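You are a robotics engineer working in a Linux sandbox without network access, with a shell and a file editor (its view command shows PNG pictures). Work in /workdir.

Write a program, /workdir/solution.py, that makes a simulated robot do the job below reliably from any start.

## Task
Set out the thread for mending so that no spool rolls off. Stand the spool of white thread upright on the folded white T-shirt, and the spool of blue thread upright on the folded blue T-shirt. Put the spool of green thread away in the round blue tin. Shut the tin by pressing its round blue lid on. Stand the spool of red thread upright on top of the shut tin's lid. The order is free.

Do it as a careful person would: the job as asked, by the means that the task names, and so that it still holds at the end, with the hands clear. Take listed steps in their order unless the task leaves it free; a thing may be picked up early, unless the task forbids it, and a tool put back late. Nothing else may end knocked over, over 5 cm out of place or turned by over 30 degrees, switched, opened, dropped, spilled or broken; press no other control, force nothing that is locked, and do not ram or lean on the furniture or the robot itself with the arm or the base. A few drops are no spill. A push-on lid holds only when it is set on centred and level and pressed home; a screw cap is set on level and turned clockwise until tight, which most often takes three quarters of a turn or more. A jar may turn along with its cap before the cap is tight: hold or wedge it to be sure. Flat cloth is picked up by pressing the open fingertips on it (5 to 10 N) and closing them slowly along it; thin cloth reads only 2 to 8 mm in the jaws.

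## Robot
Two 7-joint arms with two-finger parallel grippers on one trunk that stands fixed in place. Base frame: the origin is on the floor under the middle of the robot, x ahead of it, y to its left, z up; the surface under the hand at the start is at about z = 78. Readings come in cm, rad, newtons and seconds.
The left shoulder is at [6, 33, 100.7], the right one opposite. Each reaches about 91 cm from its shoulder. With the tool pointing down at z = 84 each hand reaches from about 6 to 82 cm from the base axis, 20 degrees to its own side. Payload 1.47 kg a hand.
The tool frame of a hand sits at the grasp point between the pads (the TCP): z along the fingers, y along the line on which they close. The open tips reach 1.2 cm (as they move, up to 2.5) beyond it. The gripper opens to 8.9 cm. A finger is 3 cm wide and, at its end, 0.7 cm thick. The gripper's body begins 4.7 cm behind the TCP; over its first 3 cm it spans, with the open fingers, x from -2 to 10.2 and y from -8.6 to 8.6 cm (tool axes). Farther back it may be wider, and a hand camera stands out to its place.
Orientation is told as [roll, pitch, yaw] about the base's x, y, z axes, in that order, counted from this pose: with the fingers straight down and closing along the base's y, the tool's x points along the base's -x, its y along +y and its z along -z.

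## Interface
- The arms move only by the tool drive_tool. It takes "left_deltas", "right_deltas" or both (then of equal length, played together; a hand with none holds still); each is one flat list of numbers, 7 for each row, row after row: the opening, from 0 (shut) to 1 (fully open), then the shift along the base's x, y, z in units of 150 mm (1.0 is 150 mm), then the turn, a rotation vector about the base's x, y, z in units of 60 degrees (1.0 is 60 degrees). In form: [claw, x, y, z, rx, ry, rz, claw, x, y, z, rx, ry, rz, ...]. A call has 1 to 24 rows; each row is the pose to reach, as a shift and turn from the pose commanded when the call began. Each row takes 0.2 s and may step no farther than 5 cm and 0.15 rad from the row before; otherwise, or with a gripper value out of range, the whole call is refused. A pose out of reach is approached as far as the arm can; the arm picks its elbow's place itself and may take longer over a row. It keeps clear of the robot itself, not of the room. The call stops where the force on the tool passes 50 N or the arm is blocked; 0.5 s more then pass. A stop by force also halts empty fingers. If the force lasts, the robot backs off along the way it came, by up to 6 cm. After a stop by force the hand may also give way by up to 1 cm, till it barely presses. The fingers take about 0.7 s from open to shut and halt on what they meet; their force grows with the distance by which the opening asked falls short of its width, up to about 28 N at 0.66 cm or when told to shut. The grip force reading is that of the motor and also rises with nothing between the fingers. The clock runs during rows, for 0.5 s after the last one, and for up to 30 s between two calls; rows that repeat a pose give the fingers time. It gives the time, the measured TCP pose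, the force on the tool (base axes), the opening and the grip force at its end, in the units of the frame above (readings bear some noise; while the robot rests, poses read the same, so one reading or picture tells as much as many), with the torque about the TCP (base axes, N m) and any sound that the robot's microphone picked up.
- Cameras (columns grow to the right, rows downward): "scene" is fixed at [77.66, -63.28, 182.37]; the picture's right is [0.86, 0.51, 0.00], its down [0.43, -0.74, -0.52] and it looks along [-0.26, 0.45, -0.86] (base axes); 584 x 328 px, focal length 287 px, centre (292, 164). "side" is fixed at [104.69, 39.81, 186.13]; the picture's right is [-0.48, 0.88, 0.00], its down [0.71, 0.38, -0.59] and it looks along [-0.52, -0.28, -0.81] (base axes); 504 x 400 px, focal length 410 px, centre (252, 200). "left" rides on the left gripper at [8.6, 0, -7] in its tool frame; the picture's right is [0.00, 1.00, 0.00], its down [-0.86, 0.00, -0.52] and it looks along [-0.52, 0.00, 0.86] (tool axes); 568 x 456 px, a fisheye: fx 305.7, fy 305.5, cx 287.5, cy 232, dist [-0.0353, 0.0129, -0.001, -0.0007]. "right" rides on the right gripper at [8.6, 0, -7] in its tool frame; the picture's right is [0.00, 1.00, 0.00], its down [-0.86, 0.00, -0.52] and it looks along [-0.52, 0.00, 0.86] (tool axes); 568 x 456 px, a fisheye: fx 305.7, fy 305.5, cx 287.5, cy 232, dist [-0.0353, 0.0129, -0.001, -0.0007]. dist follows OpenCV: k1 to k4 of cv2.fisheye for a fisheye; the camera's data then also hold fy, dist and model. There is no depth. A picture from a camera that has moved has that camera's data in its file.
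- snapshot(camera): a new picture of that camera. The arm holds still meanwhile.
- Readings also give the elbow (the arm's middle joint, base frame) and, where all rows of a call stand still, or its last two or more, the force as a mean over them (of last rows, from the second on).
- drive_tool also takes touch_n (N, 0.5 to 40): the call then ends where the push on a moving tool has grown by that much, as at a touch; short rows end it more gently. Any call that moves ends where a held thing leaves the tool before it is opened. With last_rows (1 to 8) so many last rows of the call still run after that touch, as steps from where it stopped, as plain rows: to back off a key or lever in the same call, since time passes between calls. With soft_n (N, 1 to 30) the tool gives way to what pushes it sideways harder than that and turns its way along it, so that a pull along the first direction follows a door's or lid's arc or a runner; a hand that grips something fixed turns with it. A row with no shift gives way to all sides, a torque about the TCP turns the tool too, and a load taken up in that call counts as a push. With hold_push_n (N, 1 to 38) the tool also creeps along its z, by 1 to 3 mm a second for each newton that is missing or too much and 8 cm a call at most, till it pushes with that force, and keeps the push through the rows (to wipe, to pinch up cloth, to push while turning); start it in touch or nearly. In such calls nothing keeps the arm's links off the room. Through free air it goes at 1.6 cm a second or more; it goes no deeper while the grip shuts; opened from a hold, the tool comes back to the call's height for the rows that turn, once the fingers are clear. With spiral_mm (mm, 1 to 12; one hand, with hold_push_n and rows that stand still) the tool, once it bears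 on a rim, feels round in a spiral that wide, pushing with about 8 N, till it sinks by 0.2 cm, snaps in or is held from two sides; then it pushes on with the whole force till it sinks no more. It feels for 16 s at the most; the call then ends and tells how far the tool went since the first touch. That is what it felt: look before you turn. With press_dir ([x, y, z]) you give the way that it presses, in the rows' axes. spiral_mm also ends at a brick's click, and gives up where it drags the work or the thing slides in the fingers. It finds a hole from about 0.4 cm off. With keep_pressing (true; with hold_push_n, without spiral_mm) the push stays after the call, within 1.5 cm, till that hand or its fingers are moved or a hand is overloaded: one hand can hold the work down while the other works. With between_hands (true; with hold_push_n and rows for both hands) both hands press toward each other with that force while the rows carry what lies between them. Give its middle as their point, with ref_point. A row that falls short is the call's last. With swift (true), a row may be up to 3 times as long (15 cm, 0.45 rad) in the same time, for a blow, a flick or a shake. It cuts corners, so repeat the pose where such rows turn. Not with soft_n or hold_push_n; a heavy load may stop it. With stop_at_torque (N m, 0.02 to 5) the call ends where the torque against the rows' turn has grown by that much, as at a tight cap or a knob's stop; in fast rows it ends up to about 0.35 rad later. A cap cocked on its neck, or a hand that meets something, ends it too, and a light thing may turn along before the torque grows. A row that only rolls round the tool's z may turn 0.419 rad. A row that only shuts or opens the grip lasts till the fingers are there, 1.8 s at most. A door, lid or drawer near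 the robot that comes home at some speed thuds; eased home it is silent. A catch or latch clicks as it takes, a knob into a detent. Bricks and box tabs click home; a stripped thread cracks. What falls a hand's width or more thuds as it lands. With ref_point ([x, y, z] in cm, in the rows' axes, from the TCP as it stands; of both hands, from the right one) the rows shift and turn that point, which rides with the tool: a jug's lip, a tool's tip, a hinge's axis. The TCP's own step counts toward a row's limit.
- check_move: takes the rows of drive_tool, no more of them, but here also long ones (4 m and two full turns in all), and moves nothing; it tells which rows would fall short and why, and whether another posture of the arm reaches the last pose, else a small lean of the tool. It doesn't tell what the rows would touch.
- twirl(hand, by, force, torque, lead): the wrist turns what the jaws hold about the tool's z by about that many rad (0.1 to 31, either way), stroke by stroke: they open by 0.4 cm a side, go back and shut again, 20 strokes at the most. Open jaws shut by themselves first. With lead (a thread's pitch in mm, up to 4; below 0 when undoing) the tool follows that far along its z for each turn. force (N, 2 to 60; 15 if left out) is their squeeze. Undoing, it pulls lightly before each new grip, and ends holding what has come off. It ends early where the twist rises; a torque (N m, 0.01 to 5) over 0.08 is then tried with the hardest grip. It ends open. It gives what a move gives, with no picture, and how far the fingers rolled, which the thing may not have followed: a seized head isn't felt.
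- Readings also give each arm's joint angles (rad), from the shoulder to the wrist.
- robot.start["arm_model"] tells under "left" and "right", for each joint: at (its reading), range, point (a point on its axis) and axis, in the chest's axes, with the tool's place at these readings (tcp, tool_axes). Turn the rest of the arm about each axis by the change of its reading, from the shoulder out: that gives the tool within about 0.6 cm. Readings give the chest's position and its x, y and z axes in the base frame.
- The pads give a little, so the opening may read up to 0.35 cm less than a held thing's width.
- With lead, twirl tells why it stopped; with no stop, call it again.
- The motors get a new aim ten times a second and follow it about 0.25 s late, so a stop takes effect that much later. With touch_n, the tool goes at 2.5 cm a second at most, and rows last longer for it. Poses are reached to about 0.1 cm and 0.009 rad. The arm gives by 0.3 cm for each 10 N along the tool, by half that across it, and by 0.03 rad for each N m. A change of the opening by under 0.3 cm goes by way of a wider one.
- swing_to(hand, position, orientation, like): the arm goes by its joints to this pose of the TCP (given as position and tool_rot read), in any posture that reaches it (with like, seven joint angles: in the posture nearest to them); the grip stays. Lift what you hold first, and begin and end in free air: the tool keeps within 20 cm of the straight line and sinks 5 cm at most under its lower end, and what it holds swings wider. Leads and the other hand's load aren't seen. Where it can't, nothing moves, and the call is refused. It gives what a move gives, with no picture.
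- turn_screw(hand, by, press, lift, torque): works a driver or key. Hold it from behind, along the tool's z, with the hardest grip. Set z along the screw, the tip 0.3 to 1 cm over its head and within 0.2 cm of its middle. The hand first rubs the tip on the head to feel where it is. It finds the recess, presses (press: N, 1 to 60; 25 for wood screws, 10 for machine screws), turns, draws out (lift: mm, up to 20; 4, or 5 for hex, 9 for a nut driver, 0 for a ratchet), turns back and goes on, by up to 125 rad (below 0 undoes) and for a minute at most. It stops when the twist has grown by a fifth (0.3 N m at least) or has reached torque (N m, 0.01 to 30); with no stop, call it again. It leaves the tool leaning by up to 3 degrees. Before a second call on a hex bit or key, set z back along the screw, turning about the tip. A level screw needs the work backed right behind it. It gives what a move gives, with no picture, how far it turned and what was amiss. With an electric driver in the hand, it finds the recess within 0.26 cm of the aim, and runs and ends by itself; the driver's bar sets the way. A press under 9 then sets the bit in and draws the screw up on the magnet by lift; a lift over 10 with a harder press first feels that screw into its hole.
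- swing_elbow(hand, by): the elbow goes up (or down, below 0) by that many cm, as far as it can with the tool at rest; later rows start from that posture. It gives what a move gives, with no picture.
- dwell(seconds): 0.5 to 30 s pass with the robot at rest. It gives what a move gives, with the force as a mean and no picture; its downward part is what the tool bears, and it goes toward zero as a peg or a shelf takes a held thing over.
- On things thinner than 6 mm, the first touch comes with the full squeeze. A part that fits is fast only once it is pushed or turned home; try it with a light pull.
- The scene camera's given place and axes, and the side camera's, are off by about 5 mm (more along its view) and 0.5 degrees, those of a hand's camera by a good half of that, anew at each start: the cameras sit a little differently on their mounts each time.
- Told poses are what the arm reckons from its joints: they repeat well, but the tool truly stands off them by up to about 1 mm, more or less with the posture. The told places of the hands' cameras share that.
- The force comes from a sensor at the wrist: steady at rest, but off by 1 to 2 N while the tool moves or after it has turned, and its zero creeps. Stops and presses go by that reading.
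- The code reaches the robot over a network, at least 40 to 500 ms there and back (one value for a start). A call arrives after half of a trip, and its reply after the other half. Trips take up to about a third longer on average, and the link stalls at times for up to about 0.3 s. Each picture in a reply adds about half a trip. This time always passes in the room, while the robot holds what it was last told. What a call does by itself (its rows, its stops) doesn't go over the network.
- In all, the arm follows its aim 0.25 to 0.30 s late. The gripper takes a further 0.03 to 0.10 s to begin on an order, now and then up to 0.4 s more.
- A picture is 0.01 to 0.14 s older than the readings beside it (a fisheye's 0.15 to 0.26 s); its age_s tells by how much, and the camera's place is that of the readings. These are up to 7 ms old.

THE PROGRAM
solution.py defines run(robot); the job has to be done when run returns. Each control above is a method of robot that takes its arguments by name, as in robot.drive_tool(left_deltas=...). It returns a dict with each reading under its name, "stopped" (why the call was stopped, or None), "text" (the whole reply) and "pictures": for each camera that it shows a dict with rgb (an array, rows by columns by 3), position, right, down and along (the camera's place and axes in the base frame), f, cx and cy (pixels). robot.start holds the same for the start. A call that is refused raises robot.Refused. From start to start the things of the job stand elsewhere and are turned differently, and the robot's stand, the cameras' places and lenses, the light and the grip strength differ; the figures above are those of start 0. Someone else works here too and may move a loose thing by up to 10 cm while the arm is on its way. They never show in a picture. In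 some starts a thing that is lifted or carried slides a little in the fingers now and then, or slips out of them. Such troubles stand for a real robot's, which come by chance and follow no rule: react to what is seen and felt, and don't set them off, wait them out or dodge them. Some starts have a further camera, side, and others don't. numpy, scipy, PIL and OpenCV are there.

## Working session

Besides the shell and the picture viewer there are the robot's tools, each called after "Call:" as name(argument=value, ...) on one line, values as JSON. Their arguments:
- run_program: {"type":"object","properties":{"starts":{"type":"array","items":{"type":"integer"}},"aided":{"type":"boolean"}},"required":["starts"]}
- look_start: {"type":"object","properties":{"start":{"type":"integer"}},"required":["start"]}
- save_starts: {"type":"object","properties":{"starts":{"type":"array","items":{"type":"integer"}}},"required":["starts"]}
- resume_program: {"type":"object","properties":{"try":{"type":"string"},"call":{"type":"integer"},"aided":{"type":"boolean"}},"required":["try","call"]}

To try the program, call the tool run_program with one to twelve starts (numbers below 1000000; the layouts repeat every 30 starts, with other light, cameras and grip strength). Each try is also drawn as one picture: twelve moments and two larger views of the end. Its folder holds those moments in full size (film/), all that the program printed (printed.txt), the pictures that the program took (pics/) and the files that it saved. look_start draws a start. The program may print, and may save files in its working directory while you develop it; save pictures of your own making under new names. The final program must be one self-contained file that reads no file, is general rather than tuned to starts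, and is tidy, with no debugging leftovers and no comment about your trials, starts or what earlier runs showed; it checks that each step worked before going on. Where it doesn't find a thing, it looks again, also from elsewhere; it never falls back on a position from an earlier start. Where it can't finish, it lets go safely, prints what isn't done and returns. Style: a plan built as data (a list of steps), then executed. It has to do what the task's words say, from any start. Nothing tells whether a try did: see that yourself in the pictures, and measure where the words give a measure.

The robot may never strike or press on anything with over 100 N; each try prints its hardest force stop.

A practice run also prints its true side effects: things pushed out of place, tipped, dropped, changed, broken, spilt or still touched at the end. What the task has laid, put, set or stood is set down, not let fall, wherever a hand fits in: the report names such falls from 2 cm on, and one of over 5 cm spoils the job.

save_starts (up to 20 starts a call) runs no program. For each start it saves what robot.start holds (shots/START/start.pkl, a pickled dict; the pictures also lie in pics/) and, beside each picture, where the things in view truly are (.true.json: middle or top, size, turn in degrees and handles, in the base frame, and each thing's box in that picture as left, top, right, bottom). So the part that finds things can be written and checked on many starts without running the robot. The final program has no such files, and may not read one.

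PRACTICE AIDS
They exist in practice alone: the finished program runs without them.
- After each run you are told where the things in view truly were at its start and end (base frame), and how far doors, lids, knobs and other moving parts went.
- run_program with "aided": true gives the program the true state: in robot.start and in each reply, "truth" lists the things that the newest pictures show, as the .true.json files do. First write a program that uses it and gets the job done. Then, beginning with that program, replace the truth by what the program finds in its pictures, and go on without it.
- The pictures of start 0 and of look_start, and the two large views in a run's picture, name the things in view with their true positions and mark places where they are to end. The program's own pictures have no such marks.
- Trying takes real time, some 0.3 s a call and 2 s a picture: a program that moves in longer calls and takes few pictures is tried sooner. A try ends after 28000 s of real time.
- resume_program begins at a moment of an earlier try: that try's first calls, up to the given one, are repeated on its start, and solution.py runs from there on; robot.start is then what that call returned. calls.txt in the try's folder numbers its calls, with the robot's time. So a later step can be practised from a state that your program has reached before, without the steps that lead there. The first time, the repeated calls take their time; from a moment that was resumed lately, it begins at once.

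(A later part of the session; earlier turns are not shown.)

```bash
cd /workdir && ls && cat build.sh && cat src/a_head.py && cat src/b_see.py
```

```text
base.py
build.sh
dump.py
mont.py
pics
runs
shots
solution.py
src
start0
t2.py
t3.py
t4.py
t5.py
t_see.py
v
#!/bin/bash
cd /workdir; cat src/a_head.py src/b_see.py src/c_move.py src/d_job.py > solution.py
[ "$1" = dbg ] && cat src/z_debug.py >> solution.py
python3 -c "import ast;ast.parse(open('solution.py').read())"; wc -l solution.py
"""Sets out four spools of thread: two on folded shirts, one in a tin, one on the shut tin.

Lengths are in cm and angles in rad, in the robot's base frame unless named otherwise.
"""
from dataclasses import dataclass

import cv2
import numpy as np
from scipy import ndimage, optimize
from scipy.spatial.transform import Rotation

TABLE_Z = 78.0
WORK_AREA = ((22.0, 82.0), (-72.0, 72.0))
SPOOL_RADIUS, SPOOL_HEIGHT, THREAD_RADIUS = 1.4, 4.3, 1.2
SHIRT_SIZE, SHIRT_HEIGHT = (28.0, 33.0), 2.0
TIN_RADIUS, TIN_HEIGHT, TIN_FLOOR = 9.6, 8.5, 0.4
LID_RADIUS, LID_HEIGHT, KNOB_RADIUS, KNOB_HEIGHT = 9.82, 1.65, 1.1, 1.75
RIM_Z = TABLE_Z + TIN_HEIGHT
SHUT_LID_Z = RIM_Z + 0.25

UP = np.array([0.0, 0.0, 1.0])
TOOL_DOWN = np.diag([-1.0, 1.0, -1.0])
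FULL_WIDTH, FINGER_WIDTH, FINGER_THICKNESS = 8.9, 3.0, 0.8
ARM_LENGTH, WRIST_LENGTH, WRIST_OFFSET = 64.7, 24.7, 7.6
PARK_SPOT, PARK_YAW = (36.0, 24.0, 113.0), 0.1
ASIDE_SPOT, ASIDE_YAW = (30.0, 44.0, 110.0), 0.8
SAFE_Z = 97.0


def unit(v):
    return v / np.maximum(np.linalg.norm(v, axis=-1, keepdims=True), 1e-9)


def at_height(xy, z):
    return np.array([xy[0], xy[1], z], float)


def apart(a, b):
    """The level distance between two places."""
    return float(np.hypot(a[0] - b[0], a[1] - b[1]))


def spokes(count):
    """Level unit vectors spread evenly round a circle."""
    angles = 2 * np.pi * np.arange(count) / count
    return np.stack([np.cos(angles), np.sin(angles), np.zeros(count)], -1)


def tip_reach(width):
    """How far the fingertips stand beyond the TCP at this opening."""
    return 2.45 - 1.35 * (width / FULL_WIDTH) ** 3


def tool_rotation(yaw, lean):
    """The tool turned by yaw and leaning about its closing line; a lean below 0 lowers the camera's side."""
    return Rotation.from_euler("xyz", [0.0, lean, yaw]).as_matrix() @ TOOL_DOWN


class Trouble(Exception):
    """A step went otherwise than planned; it is taken up again after a fresh look."""


# ---------------------------------------------------------------- seeing

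class Grid:
    """A level raster over the table."""

    def __init__(self, cell, around=None, radius=0.0):
        spans = WORK_AREA if around is None else [(c - radius, c + radius) for c in around[:2]]
        self.cell = cell
        self.xy = np.stack(np.meshgrid(*(np.arange(a, b, cell) for a, b in spans), indexing="ij"), -1)

    def points(self, z):
        return np.dstack([self.xy, np.full(self.xy.shape[:2], z)])

    def distance(self, xy):
        return np.linalg.norm(self.xy - np.asarray(xy)[:2], axis=-1)

    def offsets(self, radius):
        steps = np.arange(-int(radius / self.cell), int(radius / self.cell) + 1) * self.cell
        dx, dy = np.meshgrid(steps, steps, indexing="ij")
        return dx, dy, np.hypot(dx, dy)

    @staticmethod
    def mean(image, window, weights=1.0):
        kernel = (window * weights / window.sum()).astype(np.float32)
        return cv2.filter2D(image.astype(np.float32), -1, kernel, borderType=cv2.BORDER_CONSTANT)

    def ring_mean(self, image, inner, outer, spoke=None, spread=0.0):
        """The image's mean over a ring, or over its sector about a spoke, round every cell."""
        dx, dy, r = self.offsets(outer)
        window = (r >= inner) & (r <= outer)
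        if spoke is not None:
            window &= dx * spoke[0] + dy * spoke[1] >= r * np.cos(spread)
        return self.mean(image, window)

    def peaks(self, score, least, spacing):
        """Places of the score's local maxima, the best first."""
        tops = (score >= least) & (score == ndimage.maximum_filter(score, int(spacing / self.cell)))
        return [(self.xy[i], float(score[i])) for i in sorted(zip(*np.nonzero(tops)), key=lambda i: -score[i])]


class View:
    """A picture from a hand's fisheye camera, with the hand's own parts masked."""

    def __init__(self, picture, tcp, rotation, width, mount_error=(0.0, 0.0, 0.0)):
        self.tcp, self.rotation, self.width = tcp, rotation, width
        self.rgb = cv2.GaussianBlur(np.asarray(picture["rgb"], np.float32), (0, 0), 0.7)
        self.origin = np.asarray(picture["position"], float) + rotation @ mount_error
        self.axes = np.array([picture[k] for k in ("right", "down", "along")], float)
        self.focal = np.array([picture["f"], picture.get("fy", picture["f"])])
        self.centre = np.array([picture["cx"], picture["cy"]])
        self.dist = np.asarray(picture["dist"], float)
        self.free = self.mask_hand()

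    def mask_hand(self):
        rows, columns = self.rgb.shape[:2]
        v, u = np.mgrid[:rows, :columns]
        free = (np.hypot(u - self.centre[0], v - self.centre[1]) < 1.02 * self.focal[0]).astype(np.uint8)
        free[int(0.89 * rows):] = 0
        inner, tip = self.width / 2 - 0.15, tip_reach(self.width) + 0.25
        finger = [(inner, tip), (inner + 1.1, tip), (inner + 2.0, -1.0), (inner, -3.0), (inner + 2.0, -3.0)]
        link = [(inner, -1.0), (inner + 2.0, -1.0), (inner + 4.5, -3.2), (inner + 4.5, -5.0), (inner, -5.0)]
        for outline in (finger, link):
            for side in (-1, 1):
                corners = np.array([(x, side * y, z) for x in (-1.7, 1.7) for y, z in outline])
                hull = cv2.convexHull(self.project(self.tcp + corners @ self.rotation.T).astype(np.int32))
                cv2.fillConvexPoly(free, hull, 0)
        return free

    def project(self, points):
        local = (points - self.origin) @ self.axes.T
        off_axis = np.maximum(np.hypot(local[..., 0], local[..., 1]), 1e-9)
        angle = np.minimum(np.arctan2(off_axis, local[..., 2]), 1.4)
        bent = angle * np.polyval([*self.dist[::-1], 1.0], angle ** 2)
        return local[..., :2] * (bent / off_axis)[..., None] * self.focal + self.centre

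    def sample(self, points):
        """The colours at an array of points, and which of the points are in sight."""
        pixels = self.project(points).astype(np.float32)
        flat = pixels.reshape(-1, pixels.shape[-2], 2)
        colours = cv2.remap(self.rgb, flat, None, cv2.INTER_LINEAR, borderMode=cv2.BORDER_REPLICATE)
        seen = cv2.remap(self.free, flat, None, cv2.INTER_NEAREST) > 0
        return colours.reshape(points.shape), seen.reshape(points.shape[:-1])


def tones(rgb):
    """Logarithmic colours, in which contrasts don't depend on the light's strength."""
    return np.log(rgb + 12.0)


def whiteness(rgb):
    return tones(rgb).min(-1)


def blueness(rgb):
    other = rgb[..., :2].max(-1)
    return (rgb[..., 2] - other) / (rgb[..., 2] + other + 12.0)


def find_mount_error(views):
    """How far a hand's camera sits off its told place (tool axes), from the outline of the black fingers."""
    def outline(width):
        inner, outer, tip, half = width / 2, width / 2 + FINGER_THICKNESS, tip_reach(width), FINGER_WIDTH / 2
        edges = [((half, outer, tip - 0.2), (half, outer, tip - 1.3), (0, 1, 0)),
                 ((half, inner + 0.2, tip), (half, outer - 0.15, tip), (0, 0, 1)),
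                 ((half - 0.5, inner, tip), (0.3 - half, inner, tip), (0, -1, 0.6)),
                 ((-half, inner, tip - 0.5), (-half, inner, tip - 3.0), (0, -1, 0))]
        pairs = np.array([(point, outward) for a, b, outward in edges for point in np.linspace(a, b, 6)])
        pairs = np.concatenate([pairs, pairs * [1, -1, 1]])
        return pairs[:, 0], pairs[:, 1]

    def contrast(errors, gap):
        total = 0.0
        for view in views:
            points, outward = outline(view.width)
            inside, outside = (
                tones(view.sample(view.tcp + (points + k * outward - errors[:, None]) @ view.rotation.T)[0].max(-1))
                for k in (-gap, gap))
            total = total + np.clip(outside - inside, -0.2, 0.8).mean(-1)
        return total

    frame = views[0].axes @ views[0].rotation
    best = np.zeros(3)
    for step in (0.16, 0.04, 0.015):
        across, along = np.arange(-7, 8) * step, np.arange(-7, 8) * 2 * step
        errors = best + np.stack(np.meshgrid(across, across, along), -1).reshape(-1, 3) @ frame
        best = errors[contrast(errors, max(step, 0.05)).argmax()]
    return best


def find_circles(view, z, radius):
    """Rough centres of level circles of one radius, by how well the edges follow their outline."""
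    grid = Grid(0.25)
    rgb, seen = view.sample(grid.points(z))
    gx, gy = np.gradient(cv2.GaussianBlur(tones(rgb), (0, 0), 0.7), axis=(0, 1))
    xx, yy, xy = (ndimage.gaussian_filter(product.sum(-1), 1.0) for product in (gx * gx, gy * gy, gx * gy))
    weight = ndimage.binary_erosion(seen, iterations=3) / (xx + yy + 0.025 ** 2)
    dx, dy, r = grid.offsets(radius + 0.4)
    ring = np.abs(r - radius) < 0.3
    score = (grid.mean(weight * (xx - yy), ring, (dx * dx - dy * dy) / radius ** 2)
             + grid.mean(weight * 2 * xy, ring, 2 * dx * dy / radius ** 2))
    return [(at_height(place, z), s) for place, s in grid.peaks(score, 0.4, 4.0)[:5]]


def fit_circle(view, centre, radius, skirt=0.0, rotation=np.eye(3)):
    """Fits the centre of a circle of known radius to the edges near it; also gives the share that agrees.

    A skirt hangs below the circle: where it faces the camera, its lower edge is the outline.
    """
    flat = spokes(180)
    rays = flat @ rotation.T
    share = 0.0
    for band in (1.0, 0.5, 0.4):
        offsets = np.arange(-band, band + 1e-6, 0.025)
        facing = rays @ (view.origin - centre) > radius
        base = centre - skirt * facing[:, None] * rotation[:, 2]
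        rgb, seen = view.sample(base[:, None] + rays[:, None] * (radius + offsets)[None, :, None])
        pixel = np.linalg.norm(view.origin - centre) / view.focal[0] / 0.025
        slope = ndimage.gaussian_filter1d(tones(rgb), 0.6 * pixel, axis=1, order=1) * pixel
        energy = ndimage.gaussian_filter((slope ** 2).sum(-1), (0.7, pixel), mode=("wrap", "nearest"))
        best = energy.argmax(1)
        usable = seen.all(1) & (energy.max(1) > 0.012 ** 2) & (best > 0) & (best < len(offsets) - 1)
        if usable.sum() < 40:
            return centre, 0.0
        found = (radius + offsets[best])[usable]
        terms = np.column_stack([flat[usable, :2], np.ones(usable.sum())])
        picks = np.random.default_rng(0).integers(len(found), size=(200, 3))
        trials = np.einsum("nij,nj->ni", np.linalg.pinv(terms[picks]), found[picks])
        agree = np.abs(trials @ terms.T - found) < max(0.06, 0.025 * pixel)
        agree = agree[agree.sum(1).argmax()]
        dx, dy, size = np.linalg.lstsq(terms[agree], found[agree], rcond=None)[0]
        if abs(size - radius) > 1.5:
            return centre, 0.0
        centre = view.origin + (centre + rotation @ [dx, dy, 0.0] - view.origin) * radius / size
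        share = agree.mean() * usable.mean()
    return centre, share


def blue_share(view, points):
    """The share of these points that look blue, or None if few of them are in sight."""
    if len(points) < 20:
        return None
    rgb, seen = view.sample(points[None])
    return float(np.mean(blueness(rgb)[seen] > 0.15)) if seen.sum() >= 20 else None


def disc_points(centre, radius):
    return (centre + spokes(24)[None] * np.linspace(0.3, 0.9, 6)[:, None, None] * radius).reshape(-1, 3)


def find_lid(view, z):
    """The middle of the lid's top, looked for near height z, with a score; or None."""
    for rough, score in find_circles(view, z - 0.4, LID_RADIUS):
        centre, share = fit_circle(view, rough + 0.4 * UP, LID_RADIUS, skirt=LID_HEIGHT)
        if share > 0.35 and abs(centre[2] - z) < 1.6 and (blue_share(view, disc_points(centre, LID_RADIUS)) or 0) > 0.6:
            return centre, score
    return None


def find_tin(view):
    """The middle of the open tin's rim, with a score; or None. The tin is blue outside and bare inside."""
    for rough, score in find_circles(view, RIM_Z, TIN_RADIUS):
        centre, share = fit_circle(view, rough, TIN_RADIUS)
        facing = spokes(48)[spokes(48) @ (view.origin - centre) > TIN_RADIUS + 3.0]
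        wall = centre + TIN_RADIUS * facing[None] - np.arange(1.5, 7.0)[:, None, None] * UP
        outside = blue_share(view, wall.reshape(-1, 3))
        inside = blue_share(view, disc_points(centre, TIN_RADIUS))
        if share > 0.35 and abs(centre[2] - RIM_Z) < 1.6 and inside is not None and inside < 0.15:
            if outside is None or outside > 0.25:
                return centre, score
    return None


def find_flanges(view, z, around=None, radius=0.0):
    """Centres of the top flanges of standing spools: white discs with a darker hole, at height z."""
    grid = Grid(0.1, around, radius + 2.5) if around is not None else Grid(0.15)
    rgb, seen = view.sample(grid.points(z))
    white = whiteness(rgb)
    face = np.array([grid.ring_mean(white, 0.7, 1.15, spoke, np.pi / 12) for spoke in spokes(12)])
    beside = np.array([grid.ring_mean(white, 1.6, 1.95, spoke, np.pi / 12) for spoke in spokes(12)])
    dimmest = face.min(0)
    outline = np.sort(dimmest - beside, axis=0)[2:8].mean(0)
    hole = dimmest - grid.ring_mean(white, 0.0, 0.25)
    score = np.minimum(outline, 0.3 + 2 * hole) * (grid.ring_mean(seen, 0.0, 1.5) > 0.99)
    return [(at_height(xy, z), s) for xy, s in grid.peaks(score, 0.15, 2.5)]


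def colour_name(rgb):
    """Names a thread's colour, given as a share of the flange's white."""
    red, green, blue = rgb / rgb.mean()
    leads = {"red": red - max(green, blue), "green": green - max(red, blue), "blue": blue - max(red, green)}
    name = max(leads, key=leads.get)
    if leads[name] > 0.2:
        return name
    return "white" if leads[name] < 0.1 and rgb.mean() > 0.3 else None


def thread_colour(view, top):
    """The colour of the thread under a top flange, or None where the flange hides it."""
    sight = view.origin - top
    slant = np.hypot(*sight[:2]) / sight[2]
    if slant < 0.42:
        return None
    near = unit(sight * [1, 1, 0])
    depths = np.linspace(0.8 + 0.4 / slant, 3.3, 5)
    sides = np.array([np.cos(a) * near + np.sin(a) * np.cross(UP, near) for a in (-0.4, 0.0, 0.4)])
    rgb, seen = view.sample(top + THREAD_RADIUS * sides[None] - depths[:, None, None] * UP)
    face, _ = view.sample((top + 0.9 * spokes(12))[None])
    if seen.mean() < 0.6:
        return None
    return colour_name(np.median(rgb[seen], axis=0) / np.median(face[0], axis=0))


def find_shirt(view, colour):
    """The corners of the folded shirt of this colour, with a score; or None."""
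    grid = Grid(1.0)
    rgb, seen = view.sample(grid.points(TABLE_Z + SHIRT_HEIGHT))
    if colour == "blue":
        cloth = np.clip(blueness(rgb) / 0.08 - 1.0, 0, 1)
    else:
        white = whiteness(rgb)
        cloth = np.clip((white - np.percentile(white[seen], 40)) / 0.25 - 0.8, 0, 1)
        cloth *= tones(rgb).max(-1) - white < 0.3
    cloth = np.where(seen, cloth, 0.3)
    half = np.array(SHIRT_SIZE) / 2
    dx, dy, _ = grid.offsets(np.hypot(*half) + 3.0)
    best = None
    for spoke in spokes(60)[:30]:
        axes = np.array([spoke[:2], [-spoke[1], spoke[0]]])
        beyond = (np.abs(np.dstack([dx, dy]) @ axes.T) - half).max(-1)
        score = grid.mean(cloth, beyond < -0.5) - 0.5 * grid.mean(cloth, (beyond > 0) & (beyond < 2.0))
        for centre, value in grid.peaks(score, 0.65, 20.0)[:1]:
            if best is None or value > best[1]:
                best = centre + (np.array([(1, 1), (1, -1), (-1, -1), (-1, 1)]) * half) @ axes, value
    return best
```

```bash
cd /workdir && cat src/c_move.py && cat src/d_job.py && cat src/z_debug.py
```

```text
# ---------------------------------------------------------------- moving

class Hand:
    """One arm with its gripper and camera. Its pose is a TCP position, a yaw and a lean."""

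    def __init__(self, robot, name, readings):
        self.robot, self.name, self.readings = robot, name, readings
        self.side = 1.0 if name == "left" else -1.0
        self.shoulder = np.add(readings["chest position"], readings["arm_model"][name]["point"][0])
        self.yaw_aim = readings[f"{name}_tool_rot"][2]
        self.opening = FULL_WIDTH
        self.sounds = ""
        self.mount_error = np.zeros(3)
        self.first_view = self.view(readings["pictures"][name])

    @property
    def position(self):
        return np.array(self.readings[f"{self.name}_position"], float)

    @property
    def rotation(self):
        return Rotation.from_euler("xyz", self.readings[f"{self.name}_tool_rot"]).as_matrix() @ TOOL_DOWN

    @property
    def yaw(self):
        closing = self.rotation[:, 1]
        return self.yaw_aim + (np.arctan2(-closing[0], closing[1]) - self.yaw_aim + np.pi) % (2 * np.pi) - np.pi

    @property
    def lean(self):
        return float(np.arctan2(self.rotation[2, 0], -self.rotation[2, 2]))

    @property
    def width(self):
        return self.readings[f"{self.name}_width"]

    @property
    def push(self):
        """The upward force on the tool."""
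        return self.readings[f"{self.name}_ft_force"][2]

    def bearing(self, place):
        return float(np.arctan2(place[1] - self.shoulder[1], place[0] - self.shoulder[0]))

    def yaws(self, place):
        """The yaws that the last joint allows at this place, the handiest first."""
        return self.bearing(place) + self.side * np.arange(0.65, 0.65 + np.pi, np.pi / 24)

    def spare_reach(self, position, yaw, lean=0.0):
        """By how much the arm could stretch farther with the tool at this pose."""
        back = -tool_rotation(yaw, lean)[:, 2]
        to_wrist = position + WRIST_LENGTH * back - self.shoulder
        along = to_wrist @ back
        aside = np.linalg.norm(to_wrist - along * back)
        return ARM_LENGTH - np.hypot(along, aside - WRIST_OFFSET)

    def highest(self, place, z, yaw, lean=0.0):
        """The pose over a place at height z, or as near under z as the arm reaches."""
        while z > TABLE_Z + 8 and self.spare_reach(at_height(place, z), yaw, lean) < 0.4:
            z -= 0.5
        return at_height(place, z)

    def view(self, picture):
        return View(picture, self.position, self.rotation, self.width, self.mount_error)

    def look(self):
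        return self.view(self.robot.snapshot(camera=self.name)["pictures"][self.name])

    def drive(self, rows, **options):
        """Plays rows of (shift, rotation vector); gives the reason if the call was stopped."""
        claw = self.opening / FULL_WIDTH
        flat = [float(x) for shift, turn in rows for x in (claw, *(shift / 15.0), *(turn / (np.pi / 3)))]
        reply = self.robot.drive_tool(**{f"{self.name}_deltas": flat}, **options)
        self.readings.update(reply)
        self.sounds += " ".join(line for line in reply["text"].splitlines() if line.startswith("heard"))
        return reply["stopped"]

    def follow(self, poses, step, **options):
        """Goes through (position, yaw, lean) poses in straight lines; gives the reason if stopped."""
        path, last = [], np.array([*self.position, self.yaw, self.lean])
        for position, yaw, lean in poses:
            goal = np.array([*position, yaw, lean])
            change = goal - last
            count = int(np.ceil(max(np.linalg.norm(change[:3]) / step, np.linalg.norm(change[3:]) / 0.11, 1)))
            path += list(np.linspace(last, goal, count + 1)[1:])
            last = goal
        path.append(last)
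        for part in np.array_split(np.array(path), int(np.ceil(len(path) / 24))):
            position, rotation = self.position, self.rotation
            if np.linalg.norm(part[0, :3] - position) > step + 1.0:
                return "the arm fell short"
            self.yaw_aim = part[len(part) // 2, 3]
            rows = [(pose[:3] - position, Rotation.from_matrix(tool_rotation(*pose[3:]) @ rotation.T).as_rotvec())
                    for pose in part]
            stopped = self.drive(rows, **options)
            if stopped:
                return stopped
        return None

    def move(self, *poses, step=3.0):
        """Like follow, but it is a Trouble not to arrive."""
        stopped = self.follow(poses, step)
        if not stopped and np.linalg.norm(self.position - poses[-1][0]) > 0.3:
            stopped = self.follow(poses[-1:], min(step, 1.0))
        if stopped or np.linalg.norm(self.position - poses[-1][0]) > 0.8:
            raise Trouble(f"the {self.name} hand didn't arrive ({stopped or 'it fell short'})")

    def travel(self, position, yaw, lean, height, step=3.0):
        """Rises to a height, crosses and comes down to a pose."""
        height = max(height, position[2])
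        start = self.highest(self.position, height, self.yaw, self.lean)
        if start[2] > self.position[2] + 0.5:
            self.move((start, self.yaw, self.lean), step=1.5)
        legs = [(self.highest(self.position + share * (position - self.position), height, *turn), *turn)
                for share in (0.25, 0.5, 0.75, 1.0)
                for turn in [(self.yaw + share * (yaw - self.yaw), self.lean + share * (lean - self.lean))]]
        self.move(*legs, step=step)
        if self.position[2] > position[2] + 0.5:
            self.move((position, yaw, lean), step=1.5)

    def set_opening(self, opening):
        self.opening = opening
        self.drive([(np.zeros(3), np.zeros(3))] * 2)

    def feel_down(self, position, yaw, lean, step=0.25, force=3.0):
        """Goes slowly to a pose and tells whether it touched something on the way."""
        return self.follow([(position, yaw, lean)], step, touch_n=force) is not None

    def press(self, force):
        self.drive([(np.zeros(3), np.zeros(3))] * 6, hold_push_n=force, press_dir=[0.0, 0.0, -1.0])

    def park(self):
        """Goes to its own side, where its camera overlooks the table and the other arm has room."""
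        spot = np.array([PARK_SPOT[0], self.side * PARK_SPOT[1], PARK_SPOT[2]])
        if np.linalg.norm(self.position - spot) > 1.0:
            self.move((self.highest(self.position, max(self.position[2], SAFE_Z), self.yaw, self.lean),
                       self.yaw, self.lean), step=1.5)
            self.opening = FULL_WIDTH
            self.move((spot, self.side * PARK_YAW, 0.0), step=3.8)

    def make_room(self):
        spot = np.array([ASIDE_SPOT[0], self.side * ASIDE_SPOT[1], ASIDE_SPOT[2]])
        if np.linalg.norm(self.position - spot) > 1.0:
            self.park()
            self.move((spot, self.side * ASIDE_YAW, 0.0), step=3.8)


def hand_outline(width):
    """Points on the fingers, their links and the gripper's body, in the tool's axes."""
    tip, outer = tip_reach(width), width / 2 + FINGER_THICKNESS
    levels = [(tip, outer), (0.3, outer + 0.2), (-1.5, outer + 1.2), (-3.0, outer + 2.6)]
    points = [(x, side * y, z) for z, y in levels for x in (-1.5, 0.0, 1.5) for side in (-1, 1)]
    points += [(x, side * width / 2, tip) for x in (-1.5, 0.0, 1.5) for side in (-1, 1)]
    points += [(x, y, -4.7) for x in np.linspace(-2.0, 10.2, 6) for y in np.linspace(-7.5, 7.5, 7)]
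    points += [(5.0 * x, 5.0 * y, z) for x, y, _ in spokes(8) for z in (-8.0, -14.0)]
    return np.array(points)


def clearance(points, obstacles):
    """The least distance from some points to upright cylinders given as (x, y, radius, top z)."""
    x, y, radius, top = np.array(obstacles, float).T
    beside = np.hypot(points[:, :1] - x, points[:, 1:2] - y) - radius
    above = points[:, 2:] - top
    outside = np.hypot(np.maximum(beside, 0), np.maximum(above, 0))
    return float(np.where(outside > 0, outside, np.maximum(beside, above)).min())


# ---------------------------------------------------------------- the job

class Job:
    def __init__(self, robot):
        readings = dict(robot.start)
        self.hands = [Hand(robot, name, readings) for name in ("left", "right")]
        self.spools = {}
        self.shirts = {}
        self.lid = self.tin = None
        self.shut = False
        self.calibrated = False

    def survey(self):
        views = []
        for hand in self.hands:
            hand.park()
        for hand in self.hands:
            if not self.calibrated:
                hand.mount_error = find_mount_error([hand.first_view, hand.look()])
            views.append(hand.look())
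        self.calibrated = True
        best = lambda finds: max((f for f in finds if f), key=lambda f: f[1], default=(None,))[0]
        if self.shut:
            self.lid = best(find_lid(v, SHUT_LID_Z) for v in views)
            self.tin = at_height(self.lid, RIM_Z)
        else:
            self.lid = at_height(best(find_lid(v, TABLE_Z + LID_HEIGHT) for v in views), TABLE_Z + LID_HEIGHT)
            self.tin = at_height(best(find_tin(v) for v in views), RIM_Z)
        self.shirts = {c: best(find_shirt(v, c) for v in views) for c in ("white", "blue")}
        self.spools = {}
        found = [(score, top, thread_colour(v, top)) for v in views for top, score in find_flanges(v, TABLE_Z + SPOOL_HEIGHT) if score > 0.4]
        for score, top, colour in sorted(found, key=lambda f: -f[0]):
            if colour and colour not in self.spools and apart(top, self.lid) > LID_RADIUS:
                self.spools[colour] = top
        print("survey", self.lid, self.tin, {c: s.mean(0) for c, s in self.shirts.items()}, self.spools)

    def obstacles(self, skip=None):
        things = [(*top[:2], SPOOL_RADIUS, top[2]) for colour, top in self.spools.items() if colour != skip]
        things += [(*self.tin[:2], TIN_RADIUS + 0.2, RIM_Z), (0.0, 0.0, 200.0, TABLE_Z - 1.5)]
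        if skip != "lid":
            things += [(*self.lid[:2], LID_RADIUS, self.lid[2]), (*self.lid[:2], KNOB_RADIUS, self.lid[2] + KNOB_HEIGHT)]
        for corners in self.shirts.values():
            inset = corners + 4.0 * unit(corners.mean(0) - corners)
            for a, b in zip(inset, np.roll(inset, 1, axis=0)):
                things += [(*p, 3.0, TABLE_Z + SHIRT_HEIGHT) for p in np.linspace(a, b, 10)]
        return things

    def crossing_height(self, start, end, radius, skip):
        """The top of the highest thing near the straight way between two places."""
        way = np.linspace(start[:2], end[:2], 40)
        return max([TABLE_Z] + [top for x, y, size, top in self.obstacles(skip)
                                if np.linalg.norm(way - (x, y), axis=1).min() < size + radius])

    def choose_hand(self, *places):
        def spare(hand):
            return min(hand.spare_reach(p, 0.0) for p in places)
        hand = max(self.hands, key=spare)
        for other in self.hands:
            if other is not hand:
                other.make_room()
        for lean in (0.0, -0.12, -0.24, -0.34):
            if all(hand.spare_reach(p, hand.yaws(p)[0], lean) > 0.5 for p in places):
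                return hand, lean
        raise Trouble("neither hand reaches")

    def choose_grip(self, hand, tcp, lean, colour):
        obstacles = self.obstacles(colour)
        def merit(grip):
            yaw, opening = grip
            rotation = tool_rotation(yaw, lean)
            room = clearance(tcp + hand_outline(opening) @ rotation.T, obstacles)
            reach = hand.spare_reach(tcp + 7 * UP, yaw, lean)
            return min(room, 1.2, (opening - 2 * SPOOL_RADIUS) / 2) + min(reach, 0) + 0.03 * opening - 0.25 * abs(yaw - hand.yaws(tcp)[0])
        return max(((yaw, opening) for yaw in hand.yaws(tcp) for opening in (4.4, 5.2, 6.0)), key=merit)

    def pick_spool(self, hand, lean, colour):
        top = self.spools[colour]
        for _ in range(5):
            yaw, hand.opening = self.choose_grip(hand, top, lean, colour)
            hand.travel(top + 7 * UP, yaw, lean, 92.0)
            view = hand.look()
            found = [p for p, score in find_flanges(view, top[2], top, 13.0) if score > 0.3 and thread_colour(view, p) == colour]
            if not found:
                raise Trouble(f"the {colour} spool is not where it was")
            seen = min(found, key=lambda p: apart(p, top))
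            moved, top = apart(seen, top), seen
            self.spools[colour] = top
            print("hover", colour, top, moved)
            if moved < 1.0:
                break
        hand.move((top + 4 * UP, yaw, lean), step=1.0)
        if hand.feel_down(top, yaw, lean, step=0.5):
            raise Trouble("touched")
        hand.look()
        hand.set_opening(0.0)
        if abs(hand.width - 2.7) > 0.4:
            raise Trouble("missed")

    def carry_spool(self, colour, goal):
        top = self.spools[colour]
        hand, lean = self.choose_hand(top + 7 * UP, goal + 12 * UP)
        self.pick_spool(hand, lean, colour)
        tcp = goal + SPOOL_HEIGHT * UP
        yaw = hand.yaws(goal)[0]
        height = max(self.crossing_height(hand.position, goal, 5.0, colour), goal[2]) + SPOOL_HEIGHT + 1.5
        hand.travel(at_height(tcp, height), yaw, lean, height, step=2.0)
        hand.look()
        if abs(hand.width - 2.7) > 0.4:
            raise Trouble("lost")
        hand.move((tcp + 1.5 * UP, yaw, lean), step=1.0)
        if not hand.feel_down(tcp - 1.0 * UP, yaw, lean):
            raise Trouble("no touch")
        print("set down at", hand.position - tcp)
        hand.set_opening(5.5)
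        hand.move((hand.position + 4 * UP, yaw, lean), step=1.0)
        hand.move((hand.highest(tcp, tcp[2] + 9, yaw, lean), yaw, lean), step=1.5)
        view = hand.look()
        print("check", [(p - tcp, s, thread_colour(view, p)) for p, s in find_flanges(view, tcp[2], tcp, 2.0)])

    def shut_tin(self):
        grip = KNOB_GRIP = 2.75
        hand, lean = self.choose_hand(self.lid + 10 * UP, self.tin + 7 * UP)
        yaw = hand.side * max(hand.side * hand.yaws(p)[0] for p in (self.lid, self.tin))
        hand.opening = 5.0
        for _ in range(4):
            hand.travel(self.tin + 6 * UP, yaw, lean, 93.0)
            found = find_tin(hand.look())
            print("tin", found)
            moved, self.tin = apart(found[0], self.tin), at_height(found[0], RIM_Z)
            if moved < 1.0:
                break
        for _ in range(4):
            hand.travel(self.lid + 8 * UP, yaw, lean, 92.0)
            found = find_lid(hand.look(), self.lid[2])
            print("lid", found)
            moved, self.lid = apart(found[0], self.lid), at_height(found[0], self.lid[2])
            if moved < 1.0:
                break
        if hand.feel_down(self.lid + grip * UP, yaw, lean, step=0.5):
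            raise Trouble("touched")
        hand.set_opening(0.0)
        if abs(hand.width - 2.1) > 0.4:
            raise Trouble("missed")
        tcp = at_height(self.tin, RIM_Z + LID_HEIGHT + grip + 1.2)
        hand.travel(tcp, yaw, lean, tcp[2], step=2.0)
        centre, share = fit_circle(hand.look(), hand.position - grip * UP, LID_RADIUS, LID_HEIGHT)
        print("in hand", centre - hand.position, share)
        tcp[:2] = self.tin[:2] - (centre - hand.position)[:2]
        hand.move((tcp, yaw, lean), step=0.5)
        hand.sounds = ""
        hand.feel_down(at_height(tcp, SHUT_LID_Z + grip - 0.6), yaw, lean, force=4.0)
        print("lid touch", hand.position[2] - grip - SHUT_LID_Z)
        hand.press(16.0)
        print("lid press", hand.position[2] - grip - SHUT_LID_Z, hand.sounds)
        hand.set_opening(5.0)
        hand.move((hand.highest(tcp, tcp[2] + 3, yaw, lean), yaw, lean), step=1.0)
        print("shut", find_lid(hand.look(), SHUT_LID_Z))
        self.shut = True


def run(robot):
    job = Job(robot)
    for what, where in [("white", "shirt"), ("blue", "shirt"), ("green", "tin"), ("lid", "tin"), ("red", "lid")]:
        try:
            job.survey()
            if what == "lid":
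                job.shut_tin()
            elif where == "shirt":
                job.carry_spool(what, at_height(job.shirts[what].mean(0), TABLE_Z + SHIRT_HEIGHT))
            elif where == "tin":
                job.carry_spool(what, at_height(job.tin, TABLE_Z + TIN_FLOOR))
            else:
                job.carry_spool(what, at_height(job.lid - [4.8, 0, 0], SHUT_LID_Z))
        except Trouble as trouble:
            print("TROUBLE", what, trouble)
            for hand in job.hands:
                if hand.width < 4:
                    hand.look()
                    hand.set_opening(5.0)
    for hand in job.hands:
        hand.park()


# ---- development only
import pickle, traceback, time as _time
np.set_printoptions(precision=2, suppress=True)
_run = run
class _Spy:
    def __init__(s, r):
        s.r, s.start, s.Refused, s.last, s.n = r, r.start, r.Refused, {}, 0
    def truth(s, rep):
        T = rep.get('truth')
        if T is None: return
        T = T['things'] if isinstance(T, dict) else T
        out = []
        for t in T:
            if t['name'] in ('lid', 'thread spool', 'sewing tin', 'folded t-shirt'):
                k = (t['name'], tuple(t['centre']), t.get('tilt'))
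                if k not in s.last: s.last[k] = 1; out.append('%s%s/%s' % (t['name'].split()[-1], t['centre'], t.get('tilt')))
        if out: print('    TRUE', *out)
    def __getattr__(s, name):
        def call(**kw):
            s.n += 1
            rep = getattr(s.r, name)(**kw)
            if name == 'drive_tool':
                for h in ('left', 'right'):
                    if h + '_deltas' in kw:
                        extra = [l[:110] for l in rep['text'].split('\n') if not l.startswith(('left', 'right', 'chest', 'clock'))]
                        print('  #%d %s t%s n%d' % (s.n, h[0], rep['clock'], len(kw[h + '_deltas']) // 7), rep[h + '_position'], rep[h + '_tool_rot'], 'F', rep[h + '_ft_force'], 'w', rep[h + '_width'], 'q2,7', rep[h + '_joint angles'][1], rep[h + '_joint angles'][6], extra or '')
            else:
                print('  #%d %s' % (s.n, name), kw if name == 'snapshot' else rep.get('text', '')[-200:])
            s.truth(rep)
            return rep
        return call
_view = Hand.view
def _saved_view(self, picture):
    v = _view(self, picture)
    T = self.robot.__dict__.get('last_truth')
    pickle.dump((picture, v.tcp, v.rotation, v.width, self.mount_error, T), open('view_%03d_%s.pkl' % (self.robot.n, self.name), 'wb'))
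    return v
Hand.view = _saved_view
_truth = _Spy.truth
def _keep(s, rep):
    if rep.get('truth') is not None: s.last_truth = rep['truth']
    _truth(s, rep)
_Spy.truth = _keep
import builtins
_log = open('log.txt', 'w')
def print(*a):
    builtins.print(*a, file=_log, flush=True)
    line = ' '.join(map(str, a))
    if line.startswith(('TROUBLE', 'Trouble', 'Not done', 'All done')): builtins.print(line[:150])
def run(robot):
    spy = _Spy(robot); spy.truth(robot.start)
    try:
        _run(spy)
    except Exception:
        print(traceback.format_exc()); builtins.print('CRASH', traceback.format_exc()[-300:])
```

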